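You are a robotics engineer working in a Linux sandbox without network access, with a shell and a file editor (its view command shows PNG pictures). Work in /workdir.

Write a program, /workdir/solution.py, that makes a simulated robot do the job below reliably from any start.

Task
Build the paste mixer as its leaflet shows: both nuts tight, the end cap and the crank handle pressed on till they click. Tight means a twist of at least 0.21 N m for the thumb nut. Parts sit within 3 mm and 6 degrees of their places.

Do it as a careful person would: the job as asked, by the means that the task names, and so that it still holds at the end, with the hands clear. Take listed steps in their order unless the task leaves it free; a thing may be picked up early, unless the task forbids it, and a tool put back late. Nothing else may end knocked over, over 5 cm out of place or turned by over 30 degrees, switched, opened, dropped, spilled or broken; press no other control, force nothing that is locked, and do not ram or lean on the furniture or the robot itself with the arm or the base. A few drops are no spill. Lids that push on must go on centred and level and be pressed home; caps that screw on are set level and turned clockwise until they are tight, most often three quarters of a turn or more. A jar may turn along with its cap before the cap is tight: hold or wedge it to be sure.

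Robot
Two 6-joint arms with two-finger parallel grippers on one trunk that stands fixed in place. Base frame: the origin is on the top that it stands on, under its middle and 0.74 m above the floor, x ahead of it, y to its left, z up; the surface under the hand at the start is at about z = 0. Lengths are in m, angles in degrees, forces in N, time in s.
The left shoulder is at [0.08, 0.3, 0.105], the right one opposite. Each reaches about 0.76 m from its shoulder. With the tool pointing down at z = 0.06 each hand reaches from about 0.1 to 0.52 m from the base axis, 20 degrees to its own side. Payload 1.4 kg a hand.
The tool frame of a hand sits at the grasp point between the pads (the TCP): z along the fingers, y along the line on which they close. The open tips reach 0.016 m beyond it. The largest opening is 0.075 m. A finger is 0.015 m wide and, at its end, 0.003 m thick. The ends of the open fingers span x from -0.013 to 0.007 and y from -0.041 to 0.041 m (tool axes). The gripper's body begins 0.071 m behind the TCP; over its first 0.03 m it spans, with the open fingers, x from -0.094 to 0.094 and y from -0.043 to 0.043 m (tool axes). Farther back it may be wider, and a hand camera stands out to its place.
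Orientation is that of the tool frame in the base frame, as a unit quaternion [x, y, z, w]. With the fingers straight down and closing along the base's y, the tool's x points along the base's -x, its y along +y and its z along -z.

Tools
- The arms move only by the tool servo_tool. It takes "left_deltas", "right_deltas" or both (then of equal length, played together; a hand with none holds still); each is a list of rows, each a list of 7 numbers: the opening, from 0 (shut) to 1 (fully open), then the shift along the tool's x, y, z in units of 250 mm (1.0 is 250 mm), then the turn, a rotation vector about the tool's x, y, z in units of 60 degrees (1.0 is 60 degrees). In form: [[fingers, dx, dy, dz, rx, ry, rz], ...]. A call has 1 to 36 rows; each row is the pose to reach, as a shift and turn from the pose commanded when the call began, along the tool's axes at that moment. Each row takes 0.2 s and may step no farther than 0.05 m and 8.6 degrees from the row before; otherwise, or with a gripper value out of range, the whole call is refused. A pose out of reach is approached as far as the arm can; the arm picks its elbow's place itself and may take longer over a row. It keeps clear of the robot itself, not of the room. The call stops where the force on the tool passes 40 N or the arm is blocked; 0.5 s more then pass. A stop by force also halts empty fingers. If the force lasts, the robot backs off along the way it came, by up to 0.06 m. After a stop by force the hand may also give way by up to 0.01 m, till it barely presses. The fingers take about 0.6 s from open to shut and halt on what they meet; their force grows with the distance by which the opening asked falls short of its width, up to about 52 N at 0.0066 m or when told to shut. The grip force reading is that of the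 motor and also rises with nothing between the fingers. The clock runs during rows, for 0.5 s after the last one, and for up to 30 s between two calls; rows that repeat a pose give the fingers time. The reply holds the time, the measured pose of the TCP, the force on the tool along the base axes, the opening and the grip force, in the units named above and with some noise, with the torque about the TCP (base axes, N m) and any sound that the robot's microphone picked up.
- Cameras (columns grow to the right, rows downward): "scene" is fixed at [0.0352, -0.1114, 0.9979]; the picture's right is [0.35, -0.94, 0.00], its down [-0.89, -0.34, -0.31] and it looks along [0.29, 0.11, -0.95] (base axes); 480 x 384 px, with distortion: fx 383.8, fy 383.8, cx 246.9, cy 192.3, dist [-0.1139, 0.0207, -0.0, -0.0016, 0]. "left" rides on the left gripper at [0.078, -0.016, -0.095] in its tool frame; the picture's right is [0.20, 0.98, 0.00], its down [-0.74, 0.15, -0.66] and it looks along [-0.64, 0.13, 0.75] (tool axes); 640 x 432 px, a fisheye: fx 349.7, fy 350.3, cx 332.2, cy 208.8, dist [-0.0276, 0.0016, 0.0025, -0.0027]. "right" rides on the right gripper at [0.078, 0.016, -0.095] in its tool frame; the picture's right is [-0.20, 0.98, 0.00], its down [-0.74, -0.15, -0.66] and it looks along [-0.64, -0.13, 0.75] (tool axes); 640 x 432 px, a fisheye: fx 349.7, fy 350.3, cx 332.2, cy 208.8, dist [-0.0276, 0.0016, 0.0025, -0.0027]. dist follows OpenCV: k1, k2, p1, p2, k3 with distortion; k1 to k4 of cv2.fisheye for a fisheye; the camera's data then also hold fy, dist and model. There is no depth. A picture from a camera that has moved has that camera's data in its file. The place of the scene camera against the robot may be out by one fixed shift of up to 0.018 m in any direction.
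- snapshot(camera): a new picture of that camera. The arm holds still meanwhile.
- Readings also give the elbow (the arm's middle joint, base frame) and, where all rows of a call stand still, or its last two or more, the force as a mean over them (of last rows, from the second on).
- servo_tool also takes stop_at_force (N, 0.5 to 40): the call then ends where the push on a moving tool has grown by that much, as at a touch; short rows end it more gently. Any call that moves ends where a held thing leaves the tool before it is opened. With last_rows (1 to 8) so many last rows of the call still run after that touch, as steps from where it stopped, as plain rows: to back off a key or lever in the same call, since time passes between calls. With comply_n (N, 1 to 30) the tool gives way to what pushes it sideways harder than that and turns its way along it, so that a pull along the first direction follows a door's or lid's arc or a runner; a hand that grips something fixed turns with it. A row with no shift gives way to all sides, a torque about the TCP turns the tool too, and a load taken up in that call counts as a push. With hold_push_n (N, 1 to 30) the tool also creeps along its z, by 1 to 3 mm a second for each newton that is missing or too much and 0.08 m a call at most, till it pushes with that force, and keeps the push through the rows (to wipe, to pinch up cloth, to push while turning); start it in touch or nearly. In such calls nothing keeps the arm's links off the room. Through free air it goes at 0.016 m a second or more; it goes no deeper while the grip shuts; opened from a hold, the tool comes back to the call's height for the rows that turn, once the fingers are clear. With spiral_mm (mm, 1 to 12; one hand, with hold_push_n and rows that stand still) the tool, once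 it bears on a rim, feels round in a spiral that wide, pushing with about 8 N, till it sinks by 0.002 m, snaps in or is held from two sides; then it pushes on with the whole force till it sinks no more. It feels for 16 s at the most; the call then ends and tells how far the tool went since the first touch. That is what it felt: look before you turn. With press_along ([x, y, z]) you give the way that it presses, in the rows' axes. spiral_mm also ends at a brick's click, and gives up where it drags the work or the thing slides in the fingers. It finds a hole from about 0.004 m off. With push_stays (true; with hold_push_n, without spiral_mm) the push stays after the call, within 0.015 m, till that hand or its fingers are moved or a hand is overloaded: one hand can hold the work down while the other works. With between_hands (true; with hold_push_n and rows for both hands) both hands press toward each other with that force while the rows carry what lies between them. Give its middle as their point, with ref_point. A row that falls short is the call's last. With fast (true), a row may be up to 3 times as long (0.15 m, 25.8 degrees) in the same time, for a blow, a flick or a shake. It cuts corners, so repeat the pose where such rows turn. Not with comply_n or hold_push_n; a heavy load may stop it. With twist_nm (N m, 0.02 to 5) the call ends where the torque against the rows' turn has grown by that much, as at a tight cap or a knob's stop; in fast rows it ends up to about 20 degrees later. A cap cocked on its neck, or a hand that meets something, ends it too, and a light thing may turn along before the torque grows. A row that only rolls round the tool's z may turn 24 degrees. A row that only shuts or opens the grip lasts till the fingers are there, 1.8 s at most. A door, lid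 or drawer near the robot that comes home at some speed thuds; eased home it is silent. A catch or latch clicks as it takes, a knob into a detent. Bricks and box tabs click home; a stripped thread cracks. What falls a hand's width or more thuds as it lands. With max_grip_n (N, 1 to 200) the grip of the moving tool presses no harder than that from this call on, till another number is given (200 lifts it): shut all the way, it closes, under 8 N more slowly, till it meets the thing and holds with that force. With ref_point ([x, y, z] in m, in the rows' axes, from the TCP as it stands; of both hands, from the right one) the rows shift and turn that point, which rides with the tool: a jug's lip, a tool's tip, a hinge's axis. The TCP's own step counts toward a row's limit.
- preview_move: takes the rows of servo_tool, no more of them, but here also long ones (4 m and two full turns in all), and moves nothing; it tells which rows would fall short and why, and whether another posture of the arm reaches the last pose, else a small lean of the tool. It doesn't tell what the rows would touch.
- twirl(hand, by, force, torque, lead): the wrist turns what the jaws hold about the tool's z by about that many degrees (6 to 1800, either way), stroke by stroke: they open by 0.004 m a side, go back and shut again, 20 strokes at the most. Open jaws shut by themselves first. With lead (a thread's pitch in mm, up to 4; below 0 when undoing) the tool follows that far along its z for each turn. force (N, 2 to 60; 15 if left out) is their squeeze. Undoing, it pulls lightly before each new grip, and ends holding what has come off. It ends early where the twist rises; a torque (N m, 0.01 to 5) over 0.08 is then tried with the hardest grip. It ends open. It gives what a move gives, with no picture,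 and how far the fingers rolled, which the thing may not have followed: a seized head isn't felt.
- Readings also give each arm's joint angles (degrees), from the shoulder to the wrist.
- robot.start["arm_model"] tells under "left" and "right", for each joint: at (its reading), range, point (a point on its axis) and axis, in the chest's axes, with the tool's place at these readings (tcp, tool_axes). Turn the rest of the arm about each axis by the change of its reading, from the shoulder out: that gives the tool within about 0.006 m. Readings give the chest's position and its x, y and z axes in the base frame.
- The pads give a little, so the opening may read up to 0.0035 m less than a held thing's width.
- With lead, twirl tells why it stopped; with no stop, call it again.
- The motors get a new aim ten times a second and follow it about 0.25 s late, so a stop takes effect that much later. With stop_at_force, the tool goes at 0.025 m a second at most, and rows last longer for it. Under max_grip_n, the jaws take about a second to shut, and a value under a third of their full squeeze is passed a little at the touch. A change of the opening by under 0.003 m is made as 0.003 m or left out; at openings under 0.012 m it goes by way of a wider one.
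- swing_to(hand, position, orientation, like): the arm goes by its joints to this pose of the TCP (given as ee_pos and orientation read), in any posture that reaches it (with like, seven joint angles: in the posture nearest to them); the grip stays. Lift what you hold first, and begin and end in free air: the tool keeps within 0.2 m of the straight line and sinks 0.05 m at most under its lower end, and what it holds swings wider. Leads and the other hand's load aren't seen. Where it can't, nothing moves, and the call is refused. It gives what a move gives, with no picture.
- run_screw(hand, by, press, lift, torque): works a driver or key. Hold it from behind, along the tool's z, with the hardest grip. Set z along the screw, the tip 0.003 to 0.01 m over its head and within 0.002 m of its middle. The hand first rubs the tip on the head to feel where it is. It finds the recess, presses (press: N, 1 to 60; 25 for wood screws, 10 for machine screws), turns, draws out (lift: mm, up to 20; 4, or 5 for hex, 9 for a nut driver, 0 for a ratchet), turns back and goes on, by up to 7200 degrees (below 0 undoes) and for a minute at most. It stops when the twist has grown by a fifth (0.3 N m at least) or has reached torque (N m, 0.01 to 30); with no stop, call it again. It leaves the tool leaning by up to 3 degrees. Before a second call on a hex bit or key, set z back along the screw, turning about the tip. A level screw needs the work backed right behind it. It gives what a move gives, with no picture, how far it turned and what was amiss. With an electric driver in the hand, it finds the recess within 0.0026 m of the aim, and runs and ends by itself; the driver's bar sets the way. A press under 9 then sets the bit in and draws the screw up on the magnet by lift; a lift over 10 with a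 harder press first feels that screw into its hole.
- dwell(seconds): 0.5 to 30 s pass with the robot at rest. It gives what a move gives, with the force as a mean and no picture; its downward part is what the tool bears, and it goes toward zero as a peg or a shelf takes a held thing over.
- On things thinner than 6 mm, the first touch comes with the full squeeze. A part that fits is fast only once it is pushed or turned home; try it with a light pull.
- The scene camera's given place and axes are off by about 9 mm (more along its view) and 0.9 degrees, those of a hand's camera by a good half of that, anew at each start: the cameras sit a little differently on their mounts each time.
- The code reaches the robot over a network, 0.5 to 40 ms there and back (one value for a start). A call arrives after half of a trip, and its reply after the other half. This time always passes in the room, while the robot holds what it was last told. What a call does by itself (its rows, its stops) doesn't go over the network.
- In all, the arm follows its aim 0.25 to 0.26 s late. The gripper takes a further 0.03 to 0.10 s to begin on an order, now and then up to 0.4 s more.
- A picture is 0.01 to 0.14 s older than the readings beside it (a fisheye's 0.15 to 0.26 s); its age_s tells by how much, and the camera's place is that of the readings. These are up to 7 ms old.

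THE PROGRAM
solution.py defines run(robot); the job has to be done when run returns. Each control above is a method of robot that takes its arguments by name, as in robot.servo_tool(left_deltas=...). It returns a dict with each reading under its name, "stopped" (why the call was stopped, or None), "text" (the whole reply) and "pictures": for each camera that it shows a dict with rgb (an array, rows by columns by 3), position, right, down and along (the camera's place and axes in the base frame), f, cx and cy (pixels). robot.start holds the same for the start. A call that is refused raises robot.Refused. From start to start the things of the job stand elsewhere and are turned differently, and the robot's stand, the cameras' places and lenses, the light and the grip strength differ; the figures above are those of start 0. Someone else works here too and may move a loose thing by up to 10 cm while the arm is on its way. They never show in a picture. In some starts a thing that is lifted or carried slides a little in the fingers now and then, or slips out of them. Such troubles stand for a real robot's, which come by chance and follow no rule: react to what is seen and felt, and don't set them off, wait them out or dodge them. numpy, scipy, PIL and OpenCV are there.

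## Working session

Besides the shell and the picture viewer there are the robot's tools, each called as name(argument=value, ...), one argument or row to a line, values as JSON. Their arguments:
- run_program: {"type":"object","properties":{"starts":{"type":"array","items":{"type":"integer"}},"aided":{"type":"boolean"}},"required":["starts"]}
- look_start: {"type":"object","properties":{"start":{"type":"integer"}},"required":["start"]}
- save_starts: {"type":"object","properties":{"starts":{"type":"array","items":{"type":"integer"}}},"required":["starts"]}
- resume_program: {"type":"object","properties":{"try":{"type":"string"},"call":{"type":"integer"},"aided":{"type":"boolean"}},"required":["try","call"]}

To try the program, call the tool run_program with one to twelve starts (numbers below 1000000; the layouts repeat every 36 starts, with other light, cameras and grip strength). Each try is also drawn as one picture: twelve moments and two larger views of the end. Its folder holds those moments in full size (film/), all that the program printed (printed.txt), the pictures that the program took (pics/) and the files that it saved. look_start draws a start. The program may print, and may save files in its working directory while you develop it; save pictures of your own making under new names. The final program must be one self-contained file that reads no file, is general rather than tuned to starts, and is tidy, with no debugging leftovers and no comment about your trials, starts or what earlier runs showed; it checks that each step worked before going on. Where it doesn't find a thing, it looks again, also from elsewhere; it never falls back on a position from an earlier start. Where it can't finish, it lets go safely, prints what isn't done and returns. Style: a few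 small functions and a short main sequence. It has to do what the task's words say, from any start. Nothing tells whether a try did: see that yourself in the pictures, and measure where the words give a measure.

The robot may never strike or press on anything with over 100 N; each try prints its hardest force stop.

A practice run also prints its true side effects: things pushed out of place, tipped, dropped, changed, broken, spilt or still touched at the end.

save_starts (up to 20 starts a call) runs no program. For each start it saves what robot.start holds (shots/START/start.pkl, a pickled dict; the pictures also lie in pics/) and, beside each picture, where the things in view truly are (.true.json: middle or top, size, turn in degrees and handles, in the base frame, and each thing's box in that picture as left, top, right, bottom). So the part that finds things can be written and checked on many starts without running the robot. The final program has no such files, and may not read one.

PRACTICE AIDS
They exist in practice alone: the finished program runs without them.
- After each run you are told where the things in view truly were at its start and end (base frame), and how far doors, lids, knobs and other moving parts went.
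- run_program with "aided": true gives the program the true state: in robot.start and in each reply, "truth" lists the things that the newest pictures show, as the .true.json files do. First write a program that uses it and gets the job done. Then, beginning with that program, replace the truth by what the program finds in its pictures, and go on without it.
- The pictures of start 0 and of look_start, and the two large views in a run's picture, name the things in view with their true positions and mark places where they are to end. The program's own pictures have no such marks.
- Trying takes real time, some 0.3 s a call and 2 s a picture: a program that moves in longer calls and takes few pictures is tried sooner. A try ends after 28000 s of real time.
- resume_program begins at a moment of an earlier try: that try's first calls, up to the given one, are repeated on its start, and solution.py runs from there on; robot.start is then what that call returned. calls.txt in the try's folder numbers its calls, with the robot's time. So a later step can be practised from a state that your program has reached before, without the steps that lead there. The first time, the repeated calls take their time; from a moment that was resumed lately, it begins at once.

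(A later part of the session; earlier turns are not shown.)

```bash
cd /workdir && cat src/10_math.py src/20_kin.py src/30_shapes.py src/35_kit.py
```

```text
# ---------------------------------------------------------------- poses

def turn(axis, angle):
    """Rotation matrices about the x, y or z axis (0, 1, 2)."""
    out = np.zeros(np.shape(angle) + (3, 3))
    i, j = (axis + 1) % 3, (axis + 2) % 3
    out[..., axis, axis] = 1
    out[..., i, i] = out[..., j, j] = np.cos(angle)
    out[..., j, i], out[..., i, j] = np.sin(angle), -np.sin(angle)
    return out


def pose(place=(0, 0, 0), axes=np.eye(3)):
    out = np.zeros(np.broadcast_shapes(np.shape(place)[:-1], axes.shape[:-2]) + (4, 4))
    out[..., :3, :3], out[..., :3, 3], out[..., 3, 3] = axes, place, 1
    return out


def spin(angle, axis=2):
    return pose(axes=turn(axis, angle))


def rise(height):
    return pose(np.multiply.outer(height, UP))


def from_twist(twist):
    return pose(twist[..., :3], Rotation.from_rotvec(twist[..., 3:]).as_matrix())


def to_twist(T):
    return np.concatenate([T[..., :3, 3], Rotation.from_matrix(T[..., :3, :3]).as_rotvec()], -1)


def adjoint(T):
    R = T[:3, :3]
    return np.block([[R, np.cross(T[:3, 3], R.T).T], [0 * R, R]])


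def moved(T, points):
    return np.atleast_2d(points) @ np.swapaxes(T[..., :3, :3], -1, -2) + T[..., None, :3, 3]


def unit(v):
    return v / (norm(v, axis=-1, keepdims=True) + 1e-12)


def heading(v):
    return np.arctan2(v[..., 1], v[..., 0])


def wrapped(angle, period):
    return (angle + period / 2) % period - period / 2


def spread(mm, degrees):
    """Standard deviations of a pose along and about its three axes."""
    return np.r_[np.ones(3) * mm * MM, np.ones(3) * degrees * DEG]
# ---------------------------------------------------------------- arm kinematics, from the arm's first joint

HIP, UPPER, FORE, NECK, CROOK = 0.02, 0.264, 0.25224, 0.074, 13.76 * DEG
HAND, PAD = np.array([[44, 0, 166.3], [2, 0, 11]]) * MM
STIFFNESS = np.array([100, 100, 100, 10, 10, 10])
LOW, HIGH = np.radians([[-135, -80, 25, -88, -88, -118], [135, 115, 172, 88, 88, 118]])
MOUNT = {"left": from_twist(np.array([0.0787, -0.0167, -0.0953, -0.5992, -0.488, 1.3038])),
         "right": from_twist(np.array([0.078, 0.0162, -0.0955, -0.5147, -0.6326, 1.69]))}


def chain(q):
    """A point on each joint's axis, each axis, and the tool pose."""
    yaw = turn(2, q[..., 0])
    lean = np.cumsum(q[..., 1:4], -1) - [0, CROOK, 0]
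    points = [0 * yaw[..., 0], HIP * yaw[..., 0]]
    for k, length in enumerate((UPPER, FORE, NECK)):
        link = yaw @ turn(1, lean[..., k])
        points.append(points[-1] + length * link[..., 2])
    tool = link @ turn(0, q[..., 4]) @ turn(2, q[..., 5])
    axes = [yaw[..., 2]] + 3 * [yaw[..., 1]] + [link[..., 0], tool[..., 2]]
    return np.stack(points + points[-1:], -2), np.stack(axes, -2), pose(points[-1] + tool @ HAND, tool)


def forward(q):
    return chain(q)[2]


def inverse(T):
    wrist = T[..., :3, 3] - T[..., :3, :3] @ HAND
    R = turn(2, -heading(wrist)) @ T[..., :3, :3]
    lean = np.arctan2(R[..., 0, 2], R[..., 2, 2]) % (2 * np.pi)
    out = norm(wrist[..., :2], axis=-1) - HIP - NECK * np.sin(lean)
    up = wrist[..., 2] - NECK * np.cos(lean)
    bend = np.arccos(np.clip((out**2 + up**2 - UPPER**2 - FORE**2) / (2 * UPPER * FORE), -1, 1))
    shoulder = np.arctan2(out, up) - np.arctan2(FORE * np.sin(bend), UPPER + FORE * np.cos(bend))
    return np.stack([heading(wrist), shoulder, bend + CROOK, lean - shoulder - bend - CROOK,
                     -np.arcsin(np.clip(R[..., 1, 2], -1, 1)), np.arctan2(R[..., 1, 0], R[..., 1, 1])], -1)


def levers(q):
    """The lever with which the hand's weight bends each joint."""
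    points, axes, tool = chain(q)
    weight = points[..., -1:, :] + 0.05 * tool[..., None, :3, 2]
    return np.cross(weight - points, axes)[..., 2]


def lead_for(q, force):
    """By how much the soft joints have to be led for the pads to exert a force."""
    points, axes, tool = chain(q)
    return np.cross(axes, moved(tool, PAD) - points) @ force / STIFFNESS


def fold(q):
    """The gap between the hand and its own upper arm and shoulder; it errs on the safe side."""
    points, _, tool = chain(q)
    balls = np.array([[86, 0, -103, 35], [-6, 0, -84, 50], [-78, 0, -84, 45], [0, 0, 0, 25]]) * MM
    hand, upper = moved(tool, balls[:, :3]) - points[..., 1:2, :], unit(points[..., 2:3, :] - points[..., 1:2, :])
    beside = hand - upper * np.clip(np.sum(hand * upper, -1, keepdims=True), 0, UPPER)
    return (np.minimum(norm(beside, axis=-1) - 38 * MM, norm(hand, axis=-1) - 80 * MM) - balls[:, 3]).min(-1)


def slack(q):
    return np.minimum(q - LOW, HIGH - q).min(-1)
# ---------------------------------------------------------------- shapes, in mm

GREY, BLACK, SHADE, GLOSS = (110, 110, 110), (38, 38, 40), (70, 70, 66), None
WHITE, PAPER, IVORY, WOOD = (165, 165, 160), (145, 145, 140), (160, 155, 135), (135, 90, 50)
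RED, GREEN, BLUE = (145, 45, 42), (50, 100, 62), (35, 70, 125)
BRASS, BRONZE, YELLOW = (155, 122, 45), (112, 66, 22), (170, 140, 28)


def rounded(length, width, radius, x=0.0):
    """Outline of a rectangle with round corners."""
    count = int(np.clip(3 + 0.6 * radius, 3, 16))
    angle = (np.arange(4 * count) + 0.5) / count * np.pi / 2
    ray = np.c_[np.cos(angle), np.sin(angle)]
    return [x, 0] + np.sign(ray) * [length / 2 - radius, width / 2 - radius] + radius * ray


def disc(diameter, x=0.0):
    return rounded(diameter, diameter, diameter / 2, x)


def box(length, width, x=0.0):
    return np.array([[1, 1], [-1, 1], [-1, -1], [1, -1]]) * [length / 2, width / 2] + [x, 0]


def cog(teeth, tooth):
    flank = np.array(tooth) + [1.5 * teeth, 0]
    tooth = np.vstack([flank * [1, -1], flank[::-1]])
    return np.vstack([tooth @ turn(2, -2 * np.pi * k / teeth)[:2, :2] for k in range(teeth)])


class Solid:
    """An outline with holes, swept through the heights z, where it may be scaled and shifted."""

    def __init__(self, paint, z, *loops, scale=1.0, shift=0.0):
        self.paint, self.z = paint, np.array(z) * MM
        self.args = (paint, z, *loops), dict(scale=scale, shift=shift)  #DEV
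        self.scale, self.shift = (np.ones((2, len(z))) * scale).T, (np.ones((2, len(z))) * shift).T * MM
        loops = [loop[::-1 if k else 1] * MM for k, loop in enumerate(loops)]
        self.corner, self.cell = loops[0].min(0) - 2 * MM, max(0.25 * MM, np.ptp(loops[0], axis=0).max() / 700)
        self.mask = np.zeros(((np.ptp(loops[0], axis=0) + 4 * MM) / self.cell).astype(int)[::-1], np.uint8)
        cv2.fillPoly(self.mask, [np.int32(np.round((loop - self.corner) / self.cell)) for loop in loops], 1)
        outer, inner = (cv2.distanceTransform(m, cv2.DIST_L2, 5) for m in (1 - self.mask, self.mask))
        self.field = (outer - inner) * self.cell
        skins = [np.dstack([loop * self.scale[:, None] + self.shift[:, None], np.outer(self.z, np.ones(len(loop)))])
                 for loop in loops]
        self.low, self.high = skins[0].min((0, 1)), skins[0].max((0, 1))
        edges = np.vstack([self.edges_of(skin) for skin in skins])
        step = np.clip(norm(self.high - self.low) / 30, 1.5 * MM, 3.5 * MM)
        counts = np.maximum(1, np.round(norm(edges[:, 1], axis=1) / step)).astype(int)
        edges = np.repeat(edges, counts, 0)
        self.points = edges[:, 0] + edges[:, 1] * np.concatenate([(np.arange(n) + 0.5) / n for n in counts])[:, None]
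        self.tangents, self.faces = edges[:, 1] / np.repeat(counts, counts)[:, None], edges[:, 2:]

    @staticmethod
    def edges_of(skin):
        """Each edge of a swept loop: its start, its run and the normals of the two faces that meet there."""
        around, upward = np.roll(skin, -1, 1) - skin, np.diff(skin, axis=0)
        wall = unit(np.cross(around[:-1], upward))
        faces = np.vstack([0 * wall[:1] - UP, wall, 0 * wall[:1] + UP])
        rings = np.stack([skin, around, faces[:-1], faces[1:]], 2)
        ribs = np.stack([skin[:-1], upward, wall, np.roll(wall, 1, 1)], 2)
        return np.vstack([rings, ribs]).reshape(-1, 4, 3)

    def outline(self, eye):
        """Points, tangents and outward normals of the silhouette."""
        sight = eye - self.points
        on = np.einsum("nij,nj->ni", self.faces, sight).prod(1) < 0
        normals = unit(np.cross(self.tangents[on], sight[on]))
        normals *= np.sign(np.sum(normals * self.faces[on].sum(1), 1, keepdims=True))
        return self.points[on], self.tangents[on], normals

    def gap(self, points):
        """Rough distance to the surface, negative inside."""
        z = points[..., 2]
        scale, shift = (np.stack([np.interp(z, self.z, v) for v in a.T], -1) for a in (self.scale, self.shift))
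        cell = ((points[..., :2] - shift) / scale - self.corner) / self.cell
        near = np.clip(cell, 0, np.array(self.field.shape[::-1]) - 1)
        index = np.round(near).astype(int)
        flat = self.field[index[..., 1], index[..., 0]] * scale.min(-1) + norm((cell - near) * scale, axis=-1) * self.cell
        tall = np.maximum(self.z[0] - z, z - self.z[-1])
        return np.where((flat > 0) & (tall > 0), np.hypot(flat, tall), np.maximum(flat, tall))

    def hit(self, eye, points):
        """Where the rays from the eye through the points first meet the solid; 1 is at the point."""
        rays = points - eye + 1e-12
        a, b = (self.low - eye) / rays, (self.high - eye) / rays
        enter, leave = np.maximum(np.minimum(a, b).max(1), 0), np.maximum(a, b).min(1)
        out, meets = np.full(len(points), np.inf), enter < leave
        if meets.any():
            along = np.linspace(enter[meets] + 1e-5, leave[meets] - 1e-5, 14, axis=1)
            out[meets] = np.where(self.gap(eye + along[..., None] * rays[meets, None]) < 0, along, np.inf).min(1)
        return out


class Glass(Solid):
    """A glass rim shows as a dark band where its wall is seen edge-on, and not at all elsewhere."""

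    def outline(self, eye):
        points, tangents, normals = super().outline(eye)
        out, sight = unit(points * [1, 1, 0]), eye - points
        slope = np.sum(sight * out, 1) / sight[:, 2]
        on = np.abs(slope - 0.05) < 0.5
        return (points + 5 * MM * np.maximum(slope, 0)[:, None] * out)[on], tangents[on], normals[on]


def lathe(paint, z, diameters, x=0.0, bore=0.0):
    """A round solid; the bore is a share of the diameter."""
    most = max(diameters)
    loops = [disc(most)] + ([disc(most * bore)] if bore else [])
    return Solid(paint, z, *loops, scale=np.array(diameters) / most, shift=[[x], [0]])
# ---------------------------------------------------------------- the kit and the hand, in mm

POST, PIN, BEARING, THROW = 104.0, 61.0, 18.4, 43.5


def pale(paint, z, *loops):
    """Only the top of a pale solid stands out against the table."""
    return [Solid(paint, [z[1] - 0.1, z[1]], *loops), Solid(GREY, [z[0], z[1] - 0.1], *loops)]


def hole(paint, z, diameter):
    return Solid(tuple(c // 3 for c in paint), [z - 0.05, z + 0.05], disc(diameter))


def tube(paint, z, diameter, bore):
    return [Solid(paint, z, disc(diameter)), hole(paint, z[1], bore)]


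ENDS = disc(11.3, POST), disc(11.3, -POST)
CRANK = np.vstack([rounded(66, 22, 10, 21)[:9], rounded(66, 22, 5, 21)[6:18], rounded(66, 22, 10, 21)[27:]])
SHAPES = {
    "base": [Solid(RED, [4, 16], rounded(250, 128, 1)), Solid(BLACK, [16, 23], disc(91.6), disc(80.8))]
    + [lathe(GLOSS, [16, 112, 113, 131], [10, 10, 8, 8], x) for x in (POST, -POST)],
    "deck": [Solid(RED, [0, 6], rounded(234, 54, 10), *ENDS, disc(24, BEARING), disc(24, -BEARING)),
             Solid(GLOSS, [6, 26], disc(8, PIN))],
    "cover": pale(WHITE, [0, 5], rounded(234, 44, 10), *ENDS, disc(19.3, PIN)),
    "stand": [Solid(WOOD, [0, 62], box(110, 38))],
    "leaflet": [Solid(WHITE, [4, 7], box(420, 10)), Solid(PAPER, [7, 265], box(420, 2), shift=[[0, 0], [-3, 146]]),
                Solid(GLOSS, [0, 265], box(416, 192), scale=[[1, 1], [1, 0.02]], shift=[[0, 0], [96, 149]])],
    "bowl": [Glass(SHADE, [47.8, 48], disc(112.8), disc(106.4)), lathe(GLOSS, [0, 7, 18, 32, 46], [52, 78, 96, 108, 112])],
    "drive gear": [Solid(GREEN, [0, 10], cog(16, [(-3.2, 2), (0, 1.75), (2.5, 0.65)])), Solid(GREEN, [10, 49], disc(18)),
                   Solid(GREY, [49, 59], box(10, 10)), Solid(GLOSS, [59, 69], disc(7))],
    "long sleeve": tube(BLACK, [0, 56], 20, 11.2),
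    "crank": [Solid(BLACK, [0, 10], CRANK, box(10.7, 10.7)), Solid(GLOSS, [10, 30], disc(8, THROW))],
    "short sleeve": tube(BLUE, [0, 30], 20, 11.2),
    "beater": [Solid(BLACK, [56, 64], disc(30)), Solid(BLACK, [50, 56], disc(22.6)), Solid(GLOSS, [64, 83], box(8, 8)),
               lathe(GLOSS, [0, 4, 22, 27, 50], [12, 20, 20, 5, 5])],
    "small gear": pale(IVORY, [0, 10], cog(12, [(-3.3, 2.2), (0, 1.75), (2.5, 0.7)]))
    + pale(IVORY, [10, 19], disc(19.7), box(8.8, 8.8)),
    "nut": tube(BRASS, [4, 14], 29.5, 8) + [Solid(GLOSS, [0, 4], disc(16)), hole(BRASS, 0, 8)],
    "handle": [lathe(WOOD, [0, 8, 27, 30], [14, 21.4, 22, 15])],
    "cap": [lathe(YELLOW, [0, 12.5, 14], [18, 18, 15]), hole(YELLOW, 0, 8)],
    "bush": [Solid(BRASS, [7.9, 8], disc(18), disc(9)), Solid(BRONZE, [0, 7.9], disc(18))],
}
WALL = [Solid(GLOSS, [0, 900], box(200, 1600, 100))]
TRUNK = [lathe(GLOSS, [0, 60, 61, 600], [120, 120, 76, 76])]
FOOT = [Solid(GLOSS, [-105, -85], box(76, 204)), Solid(GLOSS, [-85, 45], disc(80))]
FINGER = np.array([[-66, -76, 8, 3.6, 22], [-48, -59.1, 8.2, 2.75, 19], [-30, -45.3, 8.1, 1.9, 12.6],
                   [-13, -29.8, 8, 0.9, 6.4], [2, -16.2, 7.4, 0, 5.1], [14.5, -5.1, 7.6, 0, 2.6], [15.7, -3.8, 7.3, 0, 2.2]])
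PALM = [Solid(GLOSS, [-100, -66], rounded(104, 90, 10, -42)), Solid(GLOSS, [-200, -100], disc(70, -44))]


def finger(side):
    """FINGER lists, by z in the tool frame, the back and front edges, the inner face and the thickness."""
    return [Solid(paint, z, box(20, 20) + [10, 10 * side], scale=[(front - back) / 20, thick / 20], shift=[back, side * face])
            for paint, (z, back, front, face, thick) in ((BLACK, FINGER[1:].T), (GLOSS, FINGER[:2].T))]


def lying(middle, height, tilt=90):
    return pose([0, 0, height * MM], turn(1, tilt * DEG)) @ rise(-middle * MM)


FRAMEWORK = ("base", "deck", "cover")
PAIRS = ("long sleeve", "short sleeve", "beater", "small gear", "nut")
ROUND = ("bowl", "long sleeve", "short sleeve", "beater", "nut", "handle", "cap", "bush")
GEARS = ("drive gear", "small gear")
SQUARES = {"drive gear": (Solid(GREY, [49, 59], box(10, 10)), 4), "small gear": (Solid(GREY, [18.9, 19], box(8.8, 8.8)), 3),
           "beater": (Solid(GREY, [64, 83], box(8, 8)), 6)}
FAINT = {"small gear": 0.75, "bowl": 0.75, "bush": 0.84}
RESTS = {name: [pose()] for name in SHAPES} | {
    "deck": [pose(), rise(12 * MM)], "cover": [pose(), rise(12 * MM)], "crank": [pose([-21 * MM, 0, 0])],
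    "beater": [lying(58, 15, 83)], "handle": [lying(15, 11)], "long sleeve": [pose(), lying(28, 10)],
    "short sleeve": [pose(), lying(15, 10)], "cap": [pose(), lying(7, 9)], "drive gear": [pose(), lying(10, 24.6, 111)]}
FALLS = {"nut": [lying(9, 14.7), lying(14, 0, 180)], "cap": [lying(14, 0, 180)], "bush": [lying(4, 9)], "handle": [pose()],
         "crank": [pose(np.array([-21, 5 * side, 11]) * MM, turn(0, side * np.pi / 2)) for side in (1, -1)]}
```

```bash
cd /workdir && cat src/40_belief.py src/50_vision.py
```

```text
# ---------------------------------------------------------------- what is believed about the scene

class Frame:
    """A pose on a parent frame, whose error is a part of the filter's state."""

    def __init__(self, parent, local, sigma):
        self.world, self.parent, self.local = parent.world, parent, local
        self.index = self.world.enrol(self, sigma)

    @property
    def pose(self):
        return self.parent.pose @ self.local

    def motion(self):
        """How the filter's state moves this frame, as a twist in the base frame."""
        J = self.parent.motion()
        J[:, self.index] += adjoint(self.pose)
        return J

    def correct(self, error):
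        self.local = self.local @ from_twist(error)

    def against(self, other):
        """How the filter's state moves this frame against another, in its own axes."""
        return adjoint(inv(self.pose)) @ (self.motion() - other.motion())

    def doubt(self, other):
        H = self.against(other)
        return H @ self.world.P @ H.T

    def attach(self, parent):
        H, P = self.against(parent), self.world.P
        self.parent, self.local = parent, inv(parent.pose) @ self.pose
        P[self.index] = H @ P
        P[:, self.index] = P @ H.T

    def recast(self, T):
        """Names another pose of the same rigid thing as the frame."""
        A, P = adjoint(inv(T) @ self.pose), self.world.P
        self.local = inv(self.parent.pose) @ T
        P[self.index] = A @ P[self.index]
        P[:, self.index] = P[:, self.index] @ A.T

    def loosen(self, sigma, axes=None, keep=1.0):
        """Adds doubt, given along and about the axes of a pose (its own by default)."""
        P, A = self.world.P, np.eye(6) if axes is None else adjoint(inv(self.pose) @ axes)
        P[self.index] *= keep
        P[:, self.index] *= keep
        P[self.index, self.index] += A * sigma**2 @ A.T

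    def put(self, parent, T, sigma, axes=None):
        self.parent, self.local = parent, inv(parent.pose) @ T
        self.loosen(sigma, axes, keep=0.0)

    def tie(self, other, T, sigma, axes=None):
        """Takes in that this frame is at the pose T, which moves with the other frame."""
        axes = self.pose if axes is None else axes
        error = to_twist(inv(axes) @ T @ inv(self.pose) @ axes)
        self.world.update(adjoint(inv(axes) @ self.pose) @ self.against(other), np.diag(sigma**-2), error / sigma**2)


class Joints(Frame):
    """The arm's chain: each joint has an unknown offset and sags by an unknown amount."""

    def __init__(self, parent):
        super().__init__(parent, np.eye(4), np.r_[np.radians([0.6, 0.7, 0.9, 2, 2, 2.5]), 0, 0.04, 0.05, 0.15, 0.2, 0])
        self.errors, self.reading = np.zeros((2, 6)), np.zeros(6)

    def bend(self, q):
        return self.errors[0] + self.errors[1] * levers(q)

    def correct(self, error):
        self.errors = self.errors + error.reshape(2, 6)
        points, axes, self.local = chain(self.reading + self.bend(self.reading))
        twists = np.c_[np.cross(points, axes), axes].T
        self.twists = np.c_[twists, twists * levers(self.reading)]

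    def motion(self):
        J = self.parent.motion()
        J[:, self.index] += adjoint(self.parent.pose) @ self.twists
        return J


class Body(Frame):
    """A frame with a shape. The ends of a long one sway when it is carried."""

    def __init__(self, parent, name, solids, known=False):
        super().__init__(parent, np.eye(4), np.zeros(6))
        self.name, self.solids, self.known = name, solids, known
        self.fitted = self.trusted = self.handled = False
        low, high = np.min([s.low for s in solids], 0), np.max([s.high for s in solids], 0)
        self.middle, self.size = (low + high) / 2, high - low
        self.sway = 0.06 * max(self.size[0] - 0.1, 0)
        self.world.bodies.append(self)

    @property
    def centre(self):
        return moved(self.pose, self.middle)[0]

    @property
    def points(self):
        points = np.vstack([solid.points for solid in self.solids])
        return points[::len(points) // 150 + 1]

    @property
    def rests(self):
        return RESTS[self.name] + FALLS.get(self.name, []) * self.handled


class World:
    """The base frame, and the Kalman filter over the errors of all frames in it."""

    pose, clicks, area, bare, wall = np.eye(4), 0, True, True, None

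    def __init__(self):
        self.world, self.P, self.frames, self.bodies, self.arms = self, np.zeros((0, 0)), [], [], []

    def enrol(self, frame, sigma):
        index = slice(len(self.P), len(self.P) + len(sigma))
        self.P = np.pad(self.P, (0, len(sigma)))
        self.P[index, index] = np.diag(sigma**2)
        self.frames.append(frame)
        return index

    def motion(self):
        return np.zeros((6, len(self.P)))

    def update(self, H, information, pull):
        PH = self.P @ H.T
        gain = PH @ inv(np.eye(len(H)) + information @ H @ PH)
        self.P -= gain @ information @ PH.T
        self.P = (self.P + self.P.T) / 2
        for frame in self.frames:
            frame.correct(gain[frame.index] @ pull)

    def all(self, name):
        return [body for body in self.bodies if body.name == name]

    def nearest_arm(self, place):
        return self.arms[int(place[1] < 0)]

    @property
    def framework(self):
        return [body for body in self.bodies if body.name in FRAMEWORK and body.fitted]

    def now(self):
        """Returns to the arms' present readings after older pictures have been gone through."""
        for arm in self.arms:
            arm.assume(arm.reading, arm.width)

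    def saved(self):
        return self.P.copy(), [dict(vars(frame)) for frame in self.frames]

    def restore(self, saved):
        self.P = saved[0].copy()
        for frame, state in zip(self.frames, saved[1]):
            vars(frame).update(state)


class Rig:
    """Where an arm's hand, fingers and camera truly are, given its readings."""

    WANDER = spread(0.5, 0.18)

    def __init__(self, world, side):
        self.world, self.side, self.sign = world, side, 1 if side == "left" else -1
        self.root = pose([0.06, 0.3 * self.sign, 0.105])
        self.foot = Frame(world, self.root, spread([8, 3, 2.5], [0.25, 0.9, 0.1]))
        self.joints = Joints(self.foot)
        self.hand = Body(self.joints, "hand", PALM, known=True)
        self.hand.loosen(self.WANDER)
        self.camera = Frame(self.hand, MOUNT[side], spread([3, 3.5, 5], 0.4))
        self.fingers = [Body(self.hand, "finger", finger(side), known=True) for side in (1, -1)]
        world.arms.append(self)

    def assume(self, reading, width):
        keep = np.exp(-norm(reading - self.joints.reading) / (60 * DEG))
        self.joints.reading = reading
        self.joints.correct(np.zeros(12))
        self.hand.local = from_twist(keep * to_twist(self.hand.local))
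        self.hand.loosen(self.WANDER * np.sqrt(1 - keep**2), keep=keep)
        for body, side in zip(self.fingers, (1, -1)):
            body.local = pose([0, side * width / 2, 0])

    def pose_at(self, q):
        return self.foot.pose @ forward(q + self.joints.bend(q)) @ self.hand.local

    def reading_for(self, T):
        q = inverse(inv(self.foot.pose) @ T @ inv(self.hand.local))
        return q - self.joints.bend(q - self.joints.errors[0])
# ---------------------------------------------------------------- seeing

OPPONENT = np.float32([[0.15, 0.15, 0.15], [1, -1, 0], [0.45, 0.45, -0.9]])


def tone(rgb):
    """Brightness, redness and yellowness on a log scale, where light and colour cast only add a constant."""
    return np.log(np.float32(rgb) + 12) @ OPPONENT.T


def sample(image, pixels):
    return cv2.remap(image, np.float32(pixels), None, cv2.INTER_LINEAR, borderMode=cv2.BORDER_REPLICATE)


def likeness(seen, expected):
    """1 where a step in tone is the expected one, 0 where there is none, below 0 where it is the reverse."""
    dot = lambda a, b: np.einsum("...c,...c->...", a, b)
    return 2 * dot(seen, expected) / (dot(seen, seen) + dot(expected, expected))


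class View:
    """A picture of a hand camera, with the arm's readings at that time."""

    def __init__(self, arm, picture):
        self.arm, self.reading, self.width = arm, arm.reading, arm.width
        self.focal, self.axis = np.array([picture["f"], picture["fy"]]), np.array([picture["cx"], picture["cy"]])
        self.lens = np.r_[picture["dist"][::-1], 1]
        self.rgb = np.ascontiguousarray(picture["rgb"], np.uint8)
        self.soft = cv2.GaussianBlur(self.rgb, (0, 0), 0.8)
        self.clear = np.uint8(self.shows(np.indices(self.rgb.shape[1::-1]).T)).copy()
        for body in arm.fingers:
            points = np.vstack([solid.points for solid in body.solids])
            pixels = np.int32(self.project(moved(inv(arm.camera.local) @ body.local, points)))
            for z in np.arange(-0.06, 0.02, 0.01):
                cv2.fillConvexPoly(self.clear, cv2.convexHull(pixels[np.abs(points[:, 2] - z) < 0.009]), 0)
        rail = np.c_[np.full(9, 0.01), np.linspace(-0.08, 0.08, 9), np.full(9, -0.055)]
        rail = self.project(moved(inv(arm.camera.local), rail))
        cv2.fillPoly(self.clear, [np.int32(np.vstack([rail, rail[::-1] + [0, 300]]))], 0)
        self.clear = cv2.erode(self.clear, np.ones((9, 9)))
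        self.gain = np.float32(GREY / (np.median(self.rgb[self.clear > 0][::50], 0) + 1))

    def tones(self, pixels):
        return tone(sample(self.soft, pixels) * self.gain)

    def recall(self):
        self.arm.assume(self.reading, self.width)
        return self.arm.camera.pose

    def project(self, points):
        out = np.hypot(points[..., 0], points[..., 1]) + 1e-12
        angle = np.arctan2(out, points[..., 2])
        bent = angle * np.polyval(self.lens, np.minimum(angle, 1.3) ** 2)
        return points[..., :2] * (bent / out)[..., None] * self.focal + self.axis

    def shows(self, pixels, border=5):
        inside = (pixels > border) & (pixels < np.array(self.rgb.shape[1::-1]) - border)
        return inside.all(-1) & (norm((pixels - self.axis) / self.focal, axis=-1) < 0.98)


class Outline:
    """The edges of a body that a view ought to show, each with the step in tone across it."""

    def __init__(self, view, body, solids=None):
        camera, T = view.recall(), body.pose
        self.view, self.body, self.base = view, body, inv(camera) @ T
        solids = [solid for solid in solids or body.solids if solid.paint]
        pieces = [solid.outline(inv(self.base)[:3, 3]) for solid in solids]
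        points, tangents, normals = (np.vstack(a) for a in zip(*pieces))
        paints = np.repeat([solid.paint for solid in solids], [len(p[0]) for p in pieces], 0)
        pixels, ahead, beside = (view.project(moved(self.base, points + d)) for d in (0, tangents, 0.1 * MM * normals))
        clear, behind = backdrop(body.world, camera[:3, 3], moved(T, points + 0.6 * MM * normals))
        steps = tone(paints) - tone(behind)
        keep = clear & view.shows(pixels) & (norm(steps, axis=1) > 0.1)
        across = unit((ahead - pixels)[:, ::-1] * [1, -1])
        across *= np.sign(np.sum(across * (beside - pixels), 1, keepdims=True))
        self.points, self.across, self.steps = points[keep], across[keep], steps[keep]
        self.lengths = np.minimum(norm(ahead - pixels, axis=1), 6)[keep]
        self.length = self.lengths.sum()

    def placed(self, twist):
        """The points' pixels once the body has moved by a twist, and how they follow a further one."""
        twists = twist + np.vstack([np.zeros(6), 1e-5 * np.eye(6)])
        pixels = self.view.project(moved(self.base @ from_twist(twists), self.points))
        return pixels[0], (pixels[1:] - pixels[0]) / 1e-5

    def search(self, doubt):
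        """The best of many poses within the doubt, found by narrowing in on the good ones."""
        values, vectors = np.linalg.eigh(doubt)
        root = (vectors * np.sqrt(np.abs(values))).T
        some = np.searchsorted(np.cumsum(self.lengths), (np.arange(90) + 0.5) / 90 * self.length)
        best, scatter = np.zeros(6), 2.25 * np.eye(6)
        for _ in range(8):
            pixels, J = self.placed(best @ root)
            pixels, J, across = pixels[some], np.tensordot(root, J[:, some], 1), self.across[some]
            slide = np.einsum("knc,nc->nk", J, across)
            reach = np.sqrt(np.mean(np.sum(slide @ scatter * slide, 1)))
            if reach < 1.2:
                break
            tries = RANDOM.multivariate_normal(np.zeros(6), scatter, 300)
            at, apart = pixels + np.tensordot(tries, J, 1), np.clip(reach / 3, 1.5, 12) * across
            seen = self.view.tones(at - apart) - self.view.tones(at + apart)
            scores = likeness(seen, self.steps[some]).mean(1) - 0.004 * np.sum((best + tries) ** 2, 1)
            good = tries[np.argsort(-scores)[:24]]
            best, scatter = best + good[:8].mean(0), np.cov(good.T) + 0.02 * scatter
        return best @ root

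    def edges(self, pixels, reach):
        """How far out from each pixel its edge lies, and whether there is one."""
        offsets = np.arange(-reach - 3, reach + 3.1, 0.5)
        colours = sample(self.view.rgb, pixels[:, None] + offsets[:, None] * self.across[:, None]) * self.view.gain
        tones = tone(gaussian_filter1d(colours, 1.2, axis=1))
        steps = tones[:, 3:-9] - tones[:, 9:-3]
        strength = np.einsum("nkc,nc->nk", steps, unit(self.steps))
        rows, peak = np.arange(len(pixels)), (strength * (1 - 0.3 * (offsets[6:-6] / reach) ** 2)).argmax(1)
        window = colours[rows[:, None], peak[:, None] + np.arange(13)] @ OPPONENT.T
        profile = np.einsum("nkc,nc->nk", window, window[:, -4:].mean(1) - window[:, :4].mean(1))
        slope = np.maximum(gaussian_filter1d(profile, 1, axis=1, order=1), 0) ** 2 + 1e-9
        out = offsets[peak] + slope @ np.arange(13) / slope.sum(1) / 2 + 0.4 * norm(self.steps[:, 1:], axis=1)
        return out, (likeness(steps[rows, peak], self.steps) > 0.3) & (np.abs(out) < reach)

    def fit(self, doubt):
        """Lays the outline on the picture's edges and returns the share of it that found one."""
        if self.length < 25:
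            return 0.0
        self.twist = self.search(doubt)
        for reach in (4, 3, 2.5):
            pixels, J = self.placed(self.twist)
            out, found = self.edges(pixels, reach)
            A = np.einsum("knc,nc->nk", J, self.across)
            wanted = out + A @ self.twist
            for _ in range(3):
                weights = found * self.lengths / (1 + (out / (reach / 4)) ** 2) ** 2 * 60 / (self.length + 150)
                swell = weights / (weights.sum() + 0.35**-2)
                B = (A - swell @ A).T * weights
                self.information, self.pull = B @ A, B @ wanted
                self.twist = np.linalg.solve(np.eye(6) + doubt @ self.information, doubt @ self.pull)
                out = wanted - A @ self.twist
                self.swell = swell @ out
                out -= swell @ out
        self.good, self.out = found & (np.abs(out) < 1.0), out
        return self.lengths @ self.good / self.length


def backdrop(world, eye, points, ignore=()):
    """Whether the eye sees each point, and the paint of what lies behind it."""
    (front, depth), paint = np.full((2, len(points)), np.inf), np.tile(GREY, (len(points), 1))
    rays = unit(points - eye)
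    for body in world.bodies:
        if body.known and body not in ignore:
            to_body = inv(body.pose)
            origin = moved(to_body, eye)[0]
            toward = (body.middle - origin) @ to_body[:3, :3]
            near = np.flatnonzero(toward @ toward - np.maximum(rays @ toward, 0) ** 2 < body.size @ body.size / 4)
            for solid in body.solids if len(near) else []:
                hit = solid.hit(origin, moved(to_body, points[near]))
                front[near], first = np.minimum(front[near], hit), hit < depth[near]
                if solid.paint:
                    depth[near[first]], paint[near[first]] = hit[first], solid.paint
    return (1 - front) * norm(points - eye, axis=1) < 4 * MM, paint


def match(view, body, least=0.5):
    """Corrects the belief by how the view shows the body. Returns the outline's matched share and its length."""
    outline = Outline(view, body)
    share = outline.fit(body.doubt(view.arm.camera)) / FAINT.get(body.name, 1)
    if share > least:
        trust = 0.02 if body.name == "bowl" else 1
        body.world.update(body.against(view.arm.camera), trust * outline.information, trust * outline.pull)
    return share, outline.length


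def pooled(matches):
    """The matched share of several outlines together."""
    share, length = np.reshape(matches, (-1, 2)).T
    return share @ length / (length.sum() + 1)


def track(view, bodies, jolts, axes=None, enough=0.5):
    """Matches bodies where frames may have had jolts; these are believed only if they halve a large misfit."""
    world = view.arm.world
    before = world.saved()
    calm = pooled([match(view, body) for body in bodies])
    best = calm, world.saved()
    for _ in range(2 * (calm < enough)):
        world.restore(before)
        for scale in (1, 0.25):
            for frame, jolt in jolts.items():
                frame.loosen(scale * jolt, axes)
            share = pooled([match(view, body, 0.35) for body in bodies])
        if min(share, 1) > max(best[0], (1 + calm) / 2):
            note("  jolt", bodies[0].name, "%.2f -> %.2f" % (best[0], share))  #DEV
            best = share, world.saved()
    world.restore(best[1])
    return best[0]
```

```bash
cd /workdir && cat src/55_find.py src/60_motion.py
```

```text
# ---------------------------------------------------------------- finding things

CELL = 2.5 * MM
MAP_X, MAP_Y = np.arange(-0.06, 0.7, CELL), np.arange(-0.7, 0.96, CELL)


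def top_view(views, height):
    """The views' tones on a level plane, against those of the bare table."""
    total, weights = np.zeros((len(MAP_X), len(MAP_Y), 3), np.float32), 1e-3
    coarse = np.dstack(np.meshgrid(MAP_X[::4] + 1.5 * CELL, MAP_Y[::4] + 1.5 * CELL, height, indexing="ij"))
    fine = lambda grid: cv2.resize(np.float32(grid), total.shape[1::-1])
    for view in views:
        points = moved(inv(view.recall()), coarse)
        pixels = fine(view.project(points))
        weight = (sample(view.clear, pixels) * fine(norm(points, axis=-1) ** -6))[..., None]
        total, weights = total + weight * view.tones(pixels), weights + weight
    plan = (total + 1e-3 * tone(GREY)) / weights - tone(GREY)
    table = cv2.medianBlur(np.uint8(np.clip(128 + 200 * plan[::4, ::4], 0, 255)), 15)
    return plan - np.clip(fine(table) - 128, [-80, -12, -12], [80, 12, 12]).astype(np.float32) / 200


def footprint(solids, T):
    """A filter that answers to the solids' shape, seen from above, on a ground of another colour."""
    reach = max(norm(moved(T, solid.points)[:, :2], axis=1).max() for solid in solids) + 15 * MM
    grid = np.arange(-round(reach / CELL), round(reach / CELL) + 1) * CELL
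    points = moved(inv(T), np.dstack(np.meshgrid(grid, grid, 0, indexing="ij")).reshape(-1, 3))
    hits = np.min([solid.hit(moved(inv(T), 5 * UP)[0], points) for solid in solids], 0)
    inside = np.float32(np.isfinite(hits)).reshape(len(grid), -1)
    around = cv2.dilate(inside, np.ones((9, 9))) - cv2.dilate(inside, np.ones((3, 3)))
    return inside / inside.sum() - around / around.sum()


def guesses(body, views, near=None):
    """Poses at rest where the body's colour and size fit, the best first."""
    main, found = body.solids[0], []
    allowed = body.world.area if near is None else np.hypot(MAP_X[:, None] - near[0], MAP_Y - near[1]) < 0.2
    for rest, floor in ((rise(height) @ rest, floor) for height, floor in floors(body) for rest in body.rests):
        middle, tall = pivot(body, rest)[2, 3], rest[2, 2] * np.ptp(main.z)
        plans = [top_view(views, middle + share * tall) for share in ((-0.35, 0.35) if tall > 25 * MM else (0,))]
        colour = np.maximum(likeness(plans, tone(main.paint) - tone(GREY)).min(0), 0) ** 3 * floor
        symmetric = not lies(rest) and body.name in ROUND + GEARS
        step = np.clip(6 * MM / body.size[0] * 2, 4 * DEG, 20 * DEG)
        poses = spin(np.arange(0, step if symmetric else np.pi, step)) @ rest
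        alike = [solid for solid in body.solids if solid.paint == main.paint or solid.paint and lies(rest)]
        answers = np.array([cv2.filter2D(colour, -1, footprint(alike, T), borderType=cv2.BORDER_CONSTANT) for T in poses])
        best = answers.max(0)
        for i, j in np.argwhere((best == cv2.dilate(best, np.ones((15, 15)))) & (best > 0.08) & allowed):
            found.append((best[i, j], pose([MAP_X[i], MAP_Y[j], 0]) @ poses[answers[:, i, j].argmax()]))
    return [T for _, T in sorted(found, key=lambda f: -f[0])]


def plot(bodies):
    """Where the bodies are on the map."""
    mask = np.zeros((len(MAP_X), len(MAP_Y)), np.uint8)
    for body in bodies:
        points = moved(body.pose, np.vstack([body.solids[0].points, body.points]))[:, 1::-1]
        cv2.fillConvexPoly(mask, cv2.convexHull(np.int32((points - [MAP_Y[0], MAP_X[0]]) / CELL + 0.5)), 1)
    return cv2.dilate(mask, np.ones((3, 3))) > 0


def taken(world, ignore=()):
    return plot(body for body in world.bodies if body.known and body not in ignore and body.parent is world)


def yielding(body):
    """The body and the loose parts of other colours: it may be where they were, and is not mistaken for them."""
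    contrast = lambda part: tone(part.solids[0].paint) - tone(GREY)
    loose = [part for part in body.world.bodies if part.name in GRIPS and not part.fitted]
    return [body] + [part for part in loose if body.handled and likeness(contrast(part), contrast(body)) < 0.4]


def floors(body):
    """The heights at which the body may rest, and where: on the table or, if it can have fallen, on the mixer."""
    plates = [(plate.pose[2, 3] + plate.solids[0].high[2], plot([plate])) for plate in body.world.framework * body.handled]
    return [(0.0, ~taken(body.world, yielding(body)))] + plates


def overlaps(body, T):
    """Whether the body would be inside another one at this pose."""
    vague = body.world.all("obstacle") + body.world.all("leaflet")
    core = body.middle + np.vstack([share * (body.points - body.middle) for share in (0, 0.4, 0.8)])
    return room(body.world, moved(T, core), 0, vague + yielding(body)) < -3.5 * MM


def lies(T):
    return abs(T[2, 2]) < 0.7


def pivot(body, T):
    """A level frame in the middle of the body's main solid."""
    return pose(moved(T, (body.solids[0].low + body.solids[0].high) / 2)[0])


def lookalikes(body, T):
    """The poses that differ from this one only in small features."""
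    count = 12 if lies(T) else 1 + (body.name in ("deck", "cover", "crank"))
    return pivot(body, T) @ spin(np.arange(count) * 2 * np.pi / count) @ inv(pivot(body, T)) @ T


def lay(body, T, mm, degrees):
    """Supposes that the body is at rest within so much of this pose."""
    if body.name in ROUND and not lies(T):
        degrees = 0
    height, tilt = (6, 3) if body.name in ("deck", "cover") else (0.3, 0.8) if lies(T) else (0.05, 0.03)
    body.put(body.world, T, spread([mm, mm, height], [tilt, tilt, degrees]), pivot(body, T))
    body.loosen(spread(0, [0, 0, 7 * (body.name in GEARS and lies(T))]))
    body.known = True


def best_views(body, views, count):
    """The views that show most of the body."""
    def worth(view):
        points = moved(inv(view.recall()) @ body.pose, body.solids[0].points[::7])
        return np.mean(sample(view.clear, view.project(points)[None])[0] / norm(points, axis=1))
    return [view for view in sorted(views, key=worth, reverse=True)[:count] if worth(view) > 0.3]


def gleam(view, body):
    """How uneven the picture is where the body's bare steel should be; 1 where that cannot be seen."""
    camera = view.recall()
    points = moved(body.pose, np.vstack([solid.points for solid in body.solids if not solid.paint]))
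    points = points[::len(points) // 150 + 1]
    pixels = view.project(moved(inv(camera), points))[None]
    seen = backdrop(body.world, camera[:3, 3], points, [body])[0] & (sample(view.clear, pixels)[0] > 0)
    odd = (view.tones(pixels)[0] - tone(backdrop(body.world, camera[:3, 3], points)[1]))[seen]
    return np.median(norm(odd - np.median(odd, 0), axis=1)) if seen.mean() > 0.5 else 1.0


def hole_on_top(view, cap):
    """Whether the view shows a hole where the cap should be closed."""
    top = inv(view.recall()) @ cap.pose @ rise(cap.size[2])
    rings = np.multiply.outer([1.5 * MM, 5.8 * MM], turn(2, np.arange(6.0))[..., 0])
    inner, outer = np.median(view.tones(view.project(moved(top, rings))), 1)
    return unit(top[:3, 3]) @ top[:3, 2] < -0.35 and inner[0] < outer[0] - 0.14


def trial(body, T, views):
    """How well the body fits the views near this pose, and the fitted pose. The belief stays as it was."""
    saved = body.world.saved()
    lay(body, T, 4, np.clip(0.4 / body.size[0], 3, 10))
    views = best_views(body, views, 4)
    first = [match(view, body, 0.35)[0] for view in views[:3]]
    score = 0.0
    if max(first, default=0) > 0.4:
        lay(body, body.pose, 0.7, 2)
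        matches = np.array([match(view, body) for view in views])
        score = pooled(matches) * min(1, matches[:, 1].sum() / 120)
        if body.name in ("deck", "beater"):
            score *= np.clip(min(gleam(view, body) for view in views) / 0.05, 0.05, 1) ** 0.2
        if body.name == "cap":
            score *= 0.82 ** (lies(T) + 2 * sum(hole_on_top(view, body) for view in views))
    T = body.pose
    body.world.restore(saved)
    return 0.0 if overlaps(body, T) else score, T


def locate(body, views, near=None):
    """Searches the views for a loose body, and returns how well it matched. A poor match is only suspected."""
    body.known, best, found = False, 0.0, body.pose
    for guess in [T for T in guesses(body, views, near)[:60] if not overlaps(body, T)][:8 + 8 * body.handled]:
        if best < 0.8 or norm(pivot(body, guess) - pivot(body, found)) < 25 * MM:
            score, T = trial(body, guess, views)
            others = [trial(body, U, views) for U in lookalikes(body, T if score > 0.3 else guess)[1:] if score > 0.3 or lies(T)]
            best, found = max((best, found), (score, T), *others, key=lambda result: result[0])
    note("locate", body.name, round(best, 2), None if found is None else (found[:3, 3] / MM, lies(found)))  #DEV
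    lay(body, found, 2, 3)
    body.known = best > 0.6
    for view in best_views(body, views, 6 * body.known):
        match(view, body)
    return best * body.known


def tell_apart(twins, views):
    """Locates two parts that look alike in either order, and keeps the better outcome."""
    world = twins[0].world
    before, outcomes = world.saved(), []
    for order in (twins, twins[::-1]):
        world.restore(before)
        outcomes.append((sum(locate(body, views) for body in order), world.saved()))
    world.restore(max(outcomes, key=lambda outcome: outcome[0])[1])


def sight_square(view, part):
    """Tells how the square of a gear or beater is turned, by the edges in the picture that run along its own."""
    square, count = SQUARES[part.name]
    options, scores = part.pose @ spin(np.arange(count) * np.pi / 2 / count), np.r_[0.08, np.zeros(count - 1)]
    for k, T in enumerate(inv(view.recall()) @ options):
        seen = np.einsum("nij,nj->ni", square.faces, inv(T)[:3, 3] - square.points).max(1) > 0
        at, ahead = (view.project(moved(T, (square.points + d)[seen])) for d in (0, square.tangents))
        run, around = 1.5 * unit(ahead - at), at + np.indices((3, 3)).reshape(2, -1).T[:, None] - 1
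        across, along = (norm(view.tones(around + d) - view.tones(around - d), axis=-1) for d in (run[:, ::-1] * [1, -1], run))
        scores[k] += np.mean((across - along) / (across + along + 0.05), 1).max()
    note("  square", ["%.2f" % s for s in scores], "CHANGED" * bool(scores.argmax()))  #DEV
    part.recast(options[scores.argmax()])


def sight_rim(view, bowl, seat):
    """Finds the bowl near its seat by its rim, which is a dark ring when seen from straight above."""
    for body in bowl.world.framework:
        match(view, body)
    shifts = np.dstack(np.meshgrid(*2 * [np.arange(-7, 7.1, 0.25)], 0)).reshape(-1, 1, 3) * MM
    rims = moved(seat.pose, shifts + turn(2, np.radians(np.arange(0, 360, 2))) @ [54.7 * MM, 0, 47 * MM])
    seen = np.all([backdrop(bowl.world, view.recall()[:3, 3], rim, [bowl])[0] for rim in rims[[0, -1]]], 0)
    pixels = view.project(moved(inv(view.recall()), rims))
    brightness = view.tones(pixels)[..., 0] @ (sample(view.clear, pixels).min(0) * seen)
    bowl.put(seat.parent, seat.pose @ pose(shifts[brightness.argmin(), 0]), spread(0.5, 0.3))
# ---------------------------------------------------------------- moving

WIDEST = 75 * MM
ROW_UNITS, ROW_LIMITS = spread(250, 60), np.array([45 * MM, 8.2 * DEG])


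def hand_balls(width):
    """Balls (x, y, z, radius) that cover the hand with its camera, in the tool frame."""
    balls = [[x, y, -84 - x / 14, 24 - x / 42] for x in (-6, -32, -58, -84) for y in (-33, 0, 33)]
    balls += [[-44, 0, -125, 44], [86, 12, -105, 23], [86, -12, -105, 23]]
    balls += [[x, 0, -115, 18] for x in (10, 35, 60)]
    for z in (14.5, 10, 5, -1, -8, -16, -25, -35, -46, -58):
        back, front, face, thick = (np.interp(z, FINGER[:, 0], column) for column in FINGER.T[1:])
        across = np.linspace(back + thick / 2, front - thick / 2, int((front - back) / max(5, 0.9 * thick)) + 1)
        balls += [[x, side * (width / MM / 2 + face + thick / 2), z, thick * 0.55] for x in across for side in (1, -1)]
    return np.array(balls) * MM


def arm_balls(q):
    """Centres of balls that cover the elbow, the wrist and the motor that stands out from it."""
    points, axes, _ = chain(q)
    return np.concatenate([points[..., 2:5, :], points[..., 4:, :] - [[0.04], [0.07]] * axes[..., 4:5, :]], -2)


def room(world, points, radii, ignore=()):
    """The least gap between each set of balls and the table or any body."""
    gaps = points[..., 2].copy()
    for body in world.bodies:
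        if body.known and body not in ignore:
            local = moved(inv(body.pose), points)
            near = (np.abs(local - body.middle) - body.size / 2).max(-1) < radii + 20 * MM
            for solid in body.solids if near.any() else []:
                gaps[near] = np.minimum(gaps[near], solid.gap(local[near]))
    return np.minimum((gaps - radii).min(-1), 20 * MM)


def aloofness(points):
    """How far points are from the zones round its trunk and its arms' feet that the robot keeps its hands out of."""
    beyond = lambda points, corner: norm(np.maximum(np.abs(points) - np.array(corner) * MM, 0), axis=-1)
    foot = np.abs(points) - [0.06, 0.3, 0]
    return np.min([beyond(points, [30, 30, 30]), beyond(foot, [25, 99, 42]), beyond(foot, [0, 0, 117]) - 39 * MM], 0) - 21 * MM


def through(points):
    """Closely spaced joint angles along straight legs."""
    legs = [np.linspace(a, b, int(norm((b - a) * [3, 3, 3, 2, 2, 1]) / (5 * DEG)) + 2)[1:] for a, b in zip(points, points[1:])]
    return np.vstack([points[0], *legs])


def thinned(path):
    """As few of the poses as the limits for one row allow."""
    kept = [path[0]]
    for here, beyond in zip(path[1:], path[2:]):
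        if (norm(to_twist(inv(kept[-1]) @ beyond).reshape(2, 3), axis=1) > ROW_LIMITS).any():
            kept.append(here)
    return np.array(kept[1:] + [path[-1]])


class Arm(Rig):
    """Moves one arm. Poses are true ones, in the base frame; aim is the pose last commanded, as the motors read."""

    def __init__(self, world, robot, side):
        super().__init__(world, side)
        self.robot, self.opening, self.load, self.blocked = robot, WIDEST, None, []
        self.mirror = np.array([self.sign, 1, 1, 1, self.sign, self.sign])
        self.read(robot.start)
        self.aim, self.lead, self.adrift = forward(self.reading), np.zeros(6), False

    def read(self, reply):
        tool = pose(reply[self.side + "_ee_pos"], Rotation.from_quat(reply[self.side + "_orientation"]).as_matrix())
        self.reply, self.reading, self.width = reply, inverse(inv(self.root) @ tool), reply[self.side + "_grip_width"]
        self.assume(self.reading, self.width)

    def ask(self, control, **arguments):
        try:
            reply = control(**arguments)
        except self.robot.Refused as refusal:
            raise Setback(str(refusal))
        self.world.clicks += any(sound in str(reply.get("heard")) for sound in ("snap", "click"))
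        return reply

    def snap(self):
        """Pictures are a little older than the readings, so the arm comes to rest first."""
        self.read(self.ask(self.robot.dwell, seconds=0.5))
        self.view = View(self, self.ask(self.robot.snapshot, camera=self.side)["pictures"][self.side])
        return self.view

    def play(self, path, **options):
        """Sends poses as rows. Returns why the arm stopped early, if it did."""
        for poses in np.array_split(path, -(-len(path) // 36)):
            rows = np.c_[np.full(len(poses), self.opening / WIDEST), to_twist(inv(self.aim) @ poses) / ROW_UNITS]
            self.read(self.ask(self.robot.servo_tool, **{self.side + "_deltas": rows.tolist()}, **options))
            if self.reply["stopped"] or "out of reach" in self.reply["text"]:
                self.aim, self.adrift = forward(self.reading), True
                return self.reply["stopped"] or "out of reach"
            self.aim = poses[-1]
        return None

    def follow(self, points, **options):
        return self.play(thinned(forward(through([inverse(self.aim), *points]))), **options)

    def room(self, T, width=None, ignore=(), laden=True):
        balls = hand_balls(max(self.width, self.opening) if width is None else width)
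        own = (aloofness(moved(self.root @ forward(self.reading_for(T)), balls[:, :3])) - balls[:, 3]).min(-1)
        if self.load and laden:
            balls = np.vstack([balls, np.insert(moved(self.load.local, self.load.points), 3, self.load.sway, 1)])
        joints = moved(self.foot.pose, arm_balls(inverse(inv(self.foot.pose) @ T)))
        points, radii = np.concatenate([moved(T, balls[:, :3]), joints], -2), np.r_[balls[:, 3], 60 * MM, [42 * MM] * 4]
        return np.minimum(own, room(self.world, points, radii, (self.hand, *self.fingers, self.load, *ignore)))

    def route(self, goal):
        """Joint angles to pass on a free way to the goal; the detour grows until there is one."""
        start = inverse(self.aim)
        gaps = lambda q: np.minimum(self.room(self.pose_at(q)), 12 * MM + 0.2 * fold(q))
        ends = gaps(np.array([start, goal]))
        for detour in np.linspace(0, 1, 250) ** 0.7:
            shares = np.array([[RANDOM.uniform(0, 0.4)], [RANDOM.uniform(0.6, 1)]])
            sideways = RANDOM.normal([0, -40, -10, 0, 0, 0], [15, 20, 25, 20, 15, 15], (2, 6)) * DEG
            points = [start, *np.clip(start + shares * (goal - start) + detour * sideways, LOW + DEG, HIGH - DEG), goal]
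            path = through(points)
            places = forward(path)[:, :3, 3]
            away = norm(places[:, None] - places[[0, -1]], axis=2)
            if (gaps(path) > np.minimum((ends - MM + 0.15 * away).min(1), 12 * MM)).all():
                return points[1:]
        return None

    def travel(self, goal):
        self.lead = np.zeros(6)
        self.get_clear()
        way = self.route(goal)
        stopped = self.follow(way) if way else "no free way for the arm"
        if stopped:
            if not self.load:
                self.blocked.append(self.pose_at(goal))
            raise Setback(stopped)
        if self.adrift:
            T = self.root @ self.aim
            note("drift", show(inv(self.aim) @ forward(self.reading)))  #DEV
            self.read(self.ask(self.robot.swing_to, hand=self.side, like=self.reply[self.side + "_joint angles"],
                               position=T[:3, 3].tolist(), orientation=Rotation.from_matrix(T[:3, :3]).as_quat().tolist()))
            note("after", show(inv(self.aim) @ forward(self.reading)))  #DEV
            self.adrift = False
        self.expect_at(self.pose_at(goal))

    def expect_at(self, T):
        """Backs off if the hand is farther from the pose than friction and its load account for."""
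        allowed = 6 * MM + (1.8 if self.load else 0.6) * DEG * norm((T - self.root)[:3, 3])
        if self.adrift or norm((self.hand.pose - T)[:3, 3]) > allowed:
            self.lead = np.zeros(6)
            self.blocked.append(T)
            self.lift(5 * MM)
            raise Setback("something is in the arm's way")

    def glide(self, *poses, opening=None, pace=10 * MM, **options):
        """Sets the fingers, then moves the hand along straight lines through the poses, by so much a row at most."""
        path = [self.aim]
        if opening is not None:
            path, self.opening = 2 * path, min(opening, WIDEST)
        for T in poses:
            q = self.reading_for(T) + self.lead
            start, goal = path[-1], forward(np.clip(q, LOW, HIGH))
            if norm((goal - forward(q))[:3, 3]) > 6 * MM:
                raise Setback("the arm does not reach so far")
            twist = to_twist(inv(start) @ goal)
            count = int(max(norm(twist[:3]) / pace, norm(twist[3:]) / ROW_LIMITS[1] / (3 if options.get("fast") else 1))) + 1
            path += list(start @ from_twist(np.outer(np.arange(1, count + 1) / count, twist)))
        return self.play(np.array(path[1:]), **options)

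    def leaning(self, T, force):
        """The pose to make for, so that the hand exerts a force while something holds it at T."""
        q = self.reading_for(T)
        return self.pose_at(q + lead_for(q, force))

    def lift(self, height, **options):
        """Raises the hand by so much, or as far as the arm reaches."""
        poses = rise(np.linspace(0, height, 9)) @ self.hand.pose
        reached = np.cumprod(slack(self.reading_for(poses[1:])) > 0)
        self.glide(poses[reached.sum()], pace=15 * MM, **options)

    def get_clear(self):
        """Raises the hand, and what it holds, off the posts and out from between things."""
        heights = np.arange(0, 131, 10) * MM
        gaps = np.minimum(self.room(rise(heights) @ self.hand.pose), 12 * MM)
        passable = np.cumprod(gaps > min(gaps[0], 3 * MM) - 3 * MM)
        height = heights[np.where(passable, gaps - 0.01 * heights, -np.inf).argmax()]
        if height:
            self.lift(height)

    def settle(self, T, within):
        """Goes to the pose and leads the command until friction leaves the hand's load close enough, seen from above."""
        load = self.load.local if self.load else np.eye(4)
        for _ in range(7):
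            held_back = self.glide(T) or norm((self.aim - forward(self.reading))[:3, 3]) > 6.5 * MM
            if held_back or norm(((self.hand.pose - T) @ load)[:3, 3] * [1, 1, 0.4]) < within:
                break
            self.lead = np.clip(self.lead + 0.5 * (self.reading_for(T) - self.reading), -1.5 * DEG, 1.5 * DEG)

    def park(self):
        goal = np.radians([25, -40, 112, 84, 0, 0]) * self.mirror
        if norm(goal - self.reading) > 5 * DEG:
            self.travel(goal)

    @property
    def empty(self):
        return self.width < 1.8 * MM

    @property
    def pads(self):
        return self.hand.pose @ pose(PAD)

    @property
    def other(self):
        return next(arm for arm in self.world.arms if arm is not self)
```

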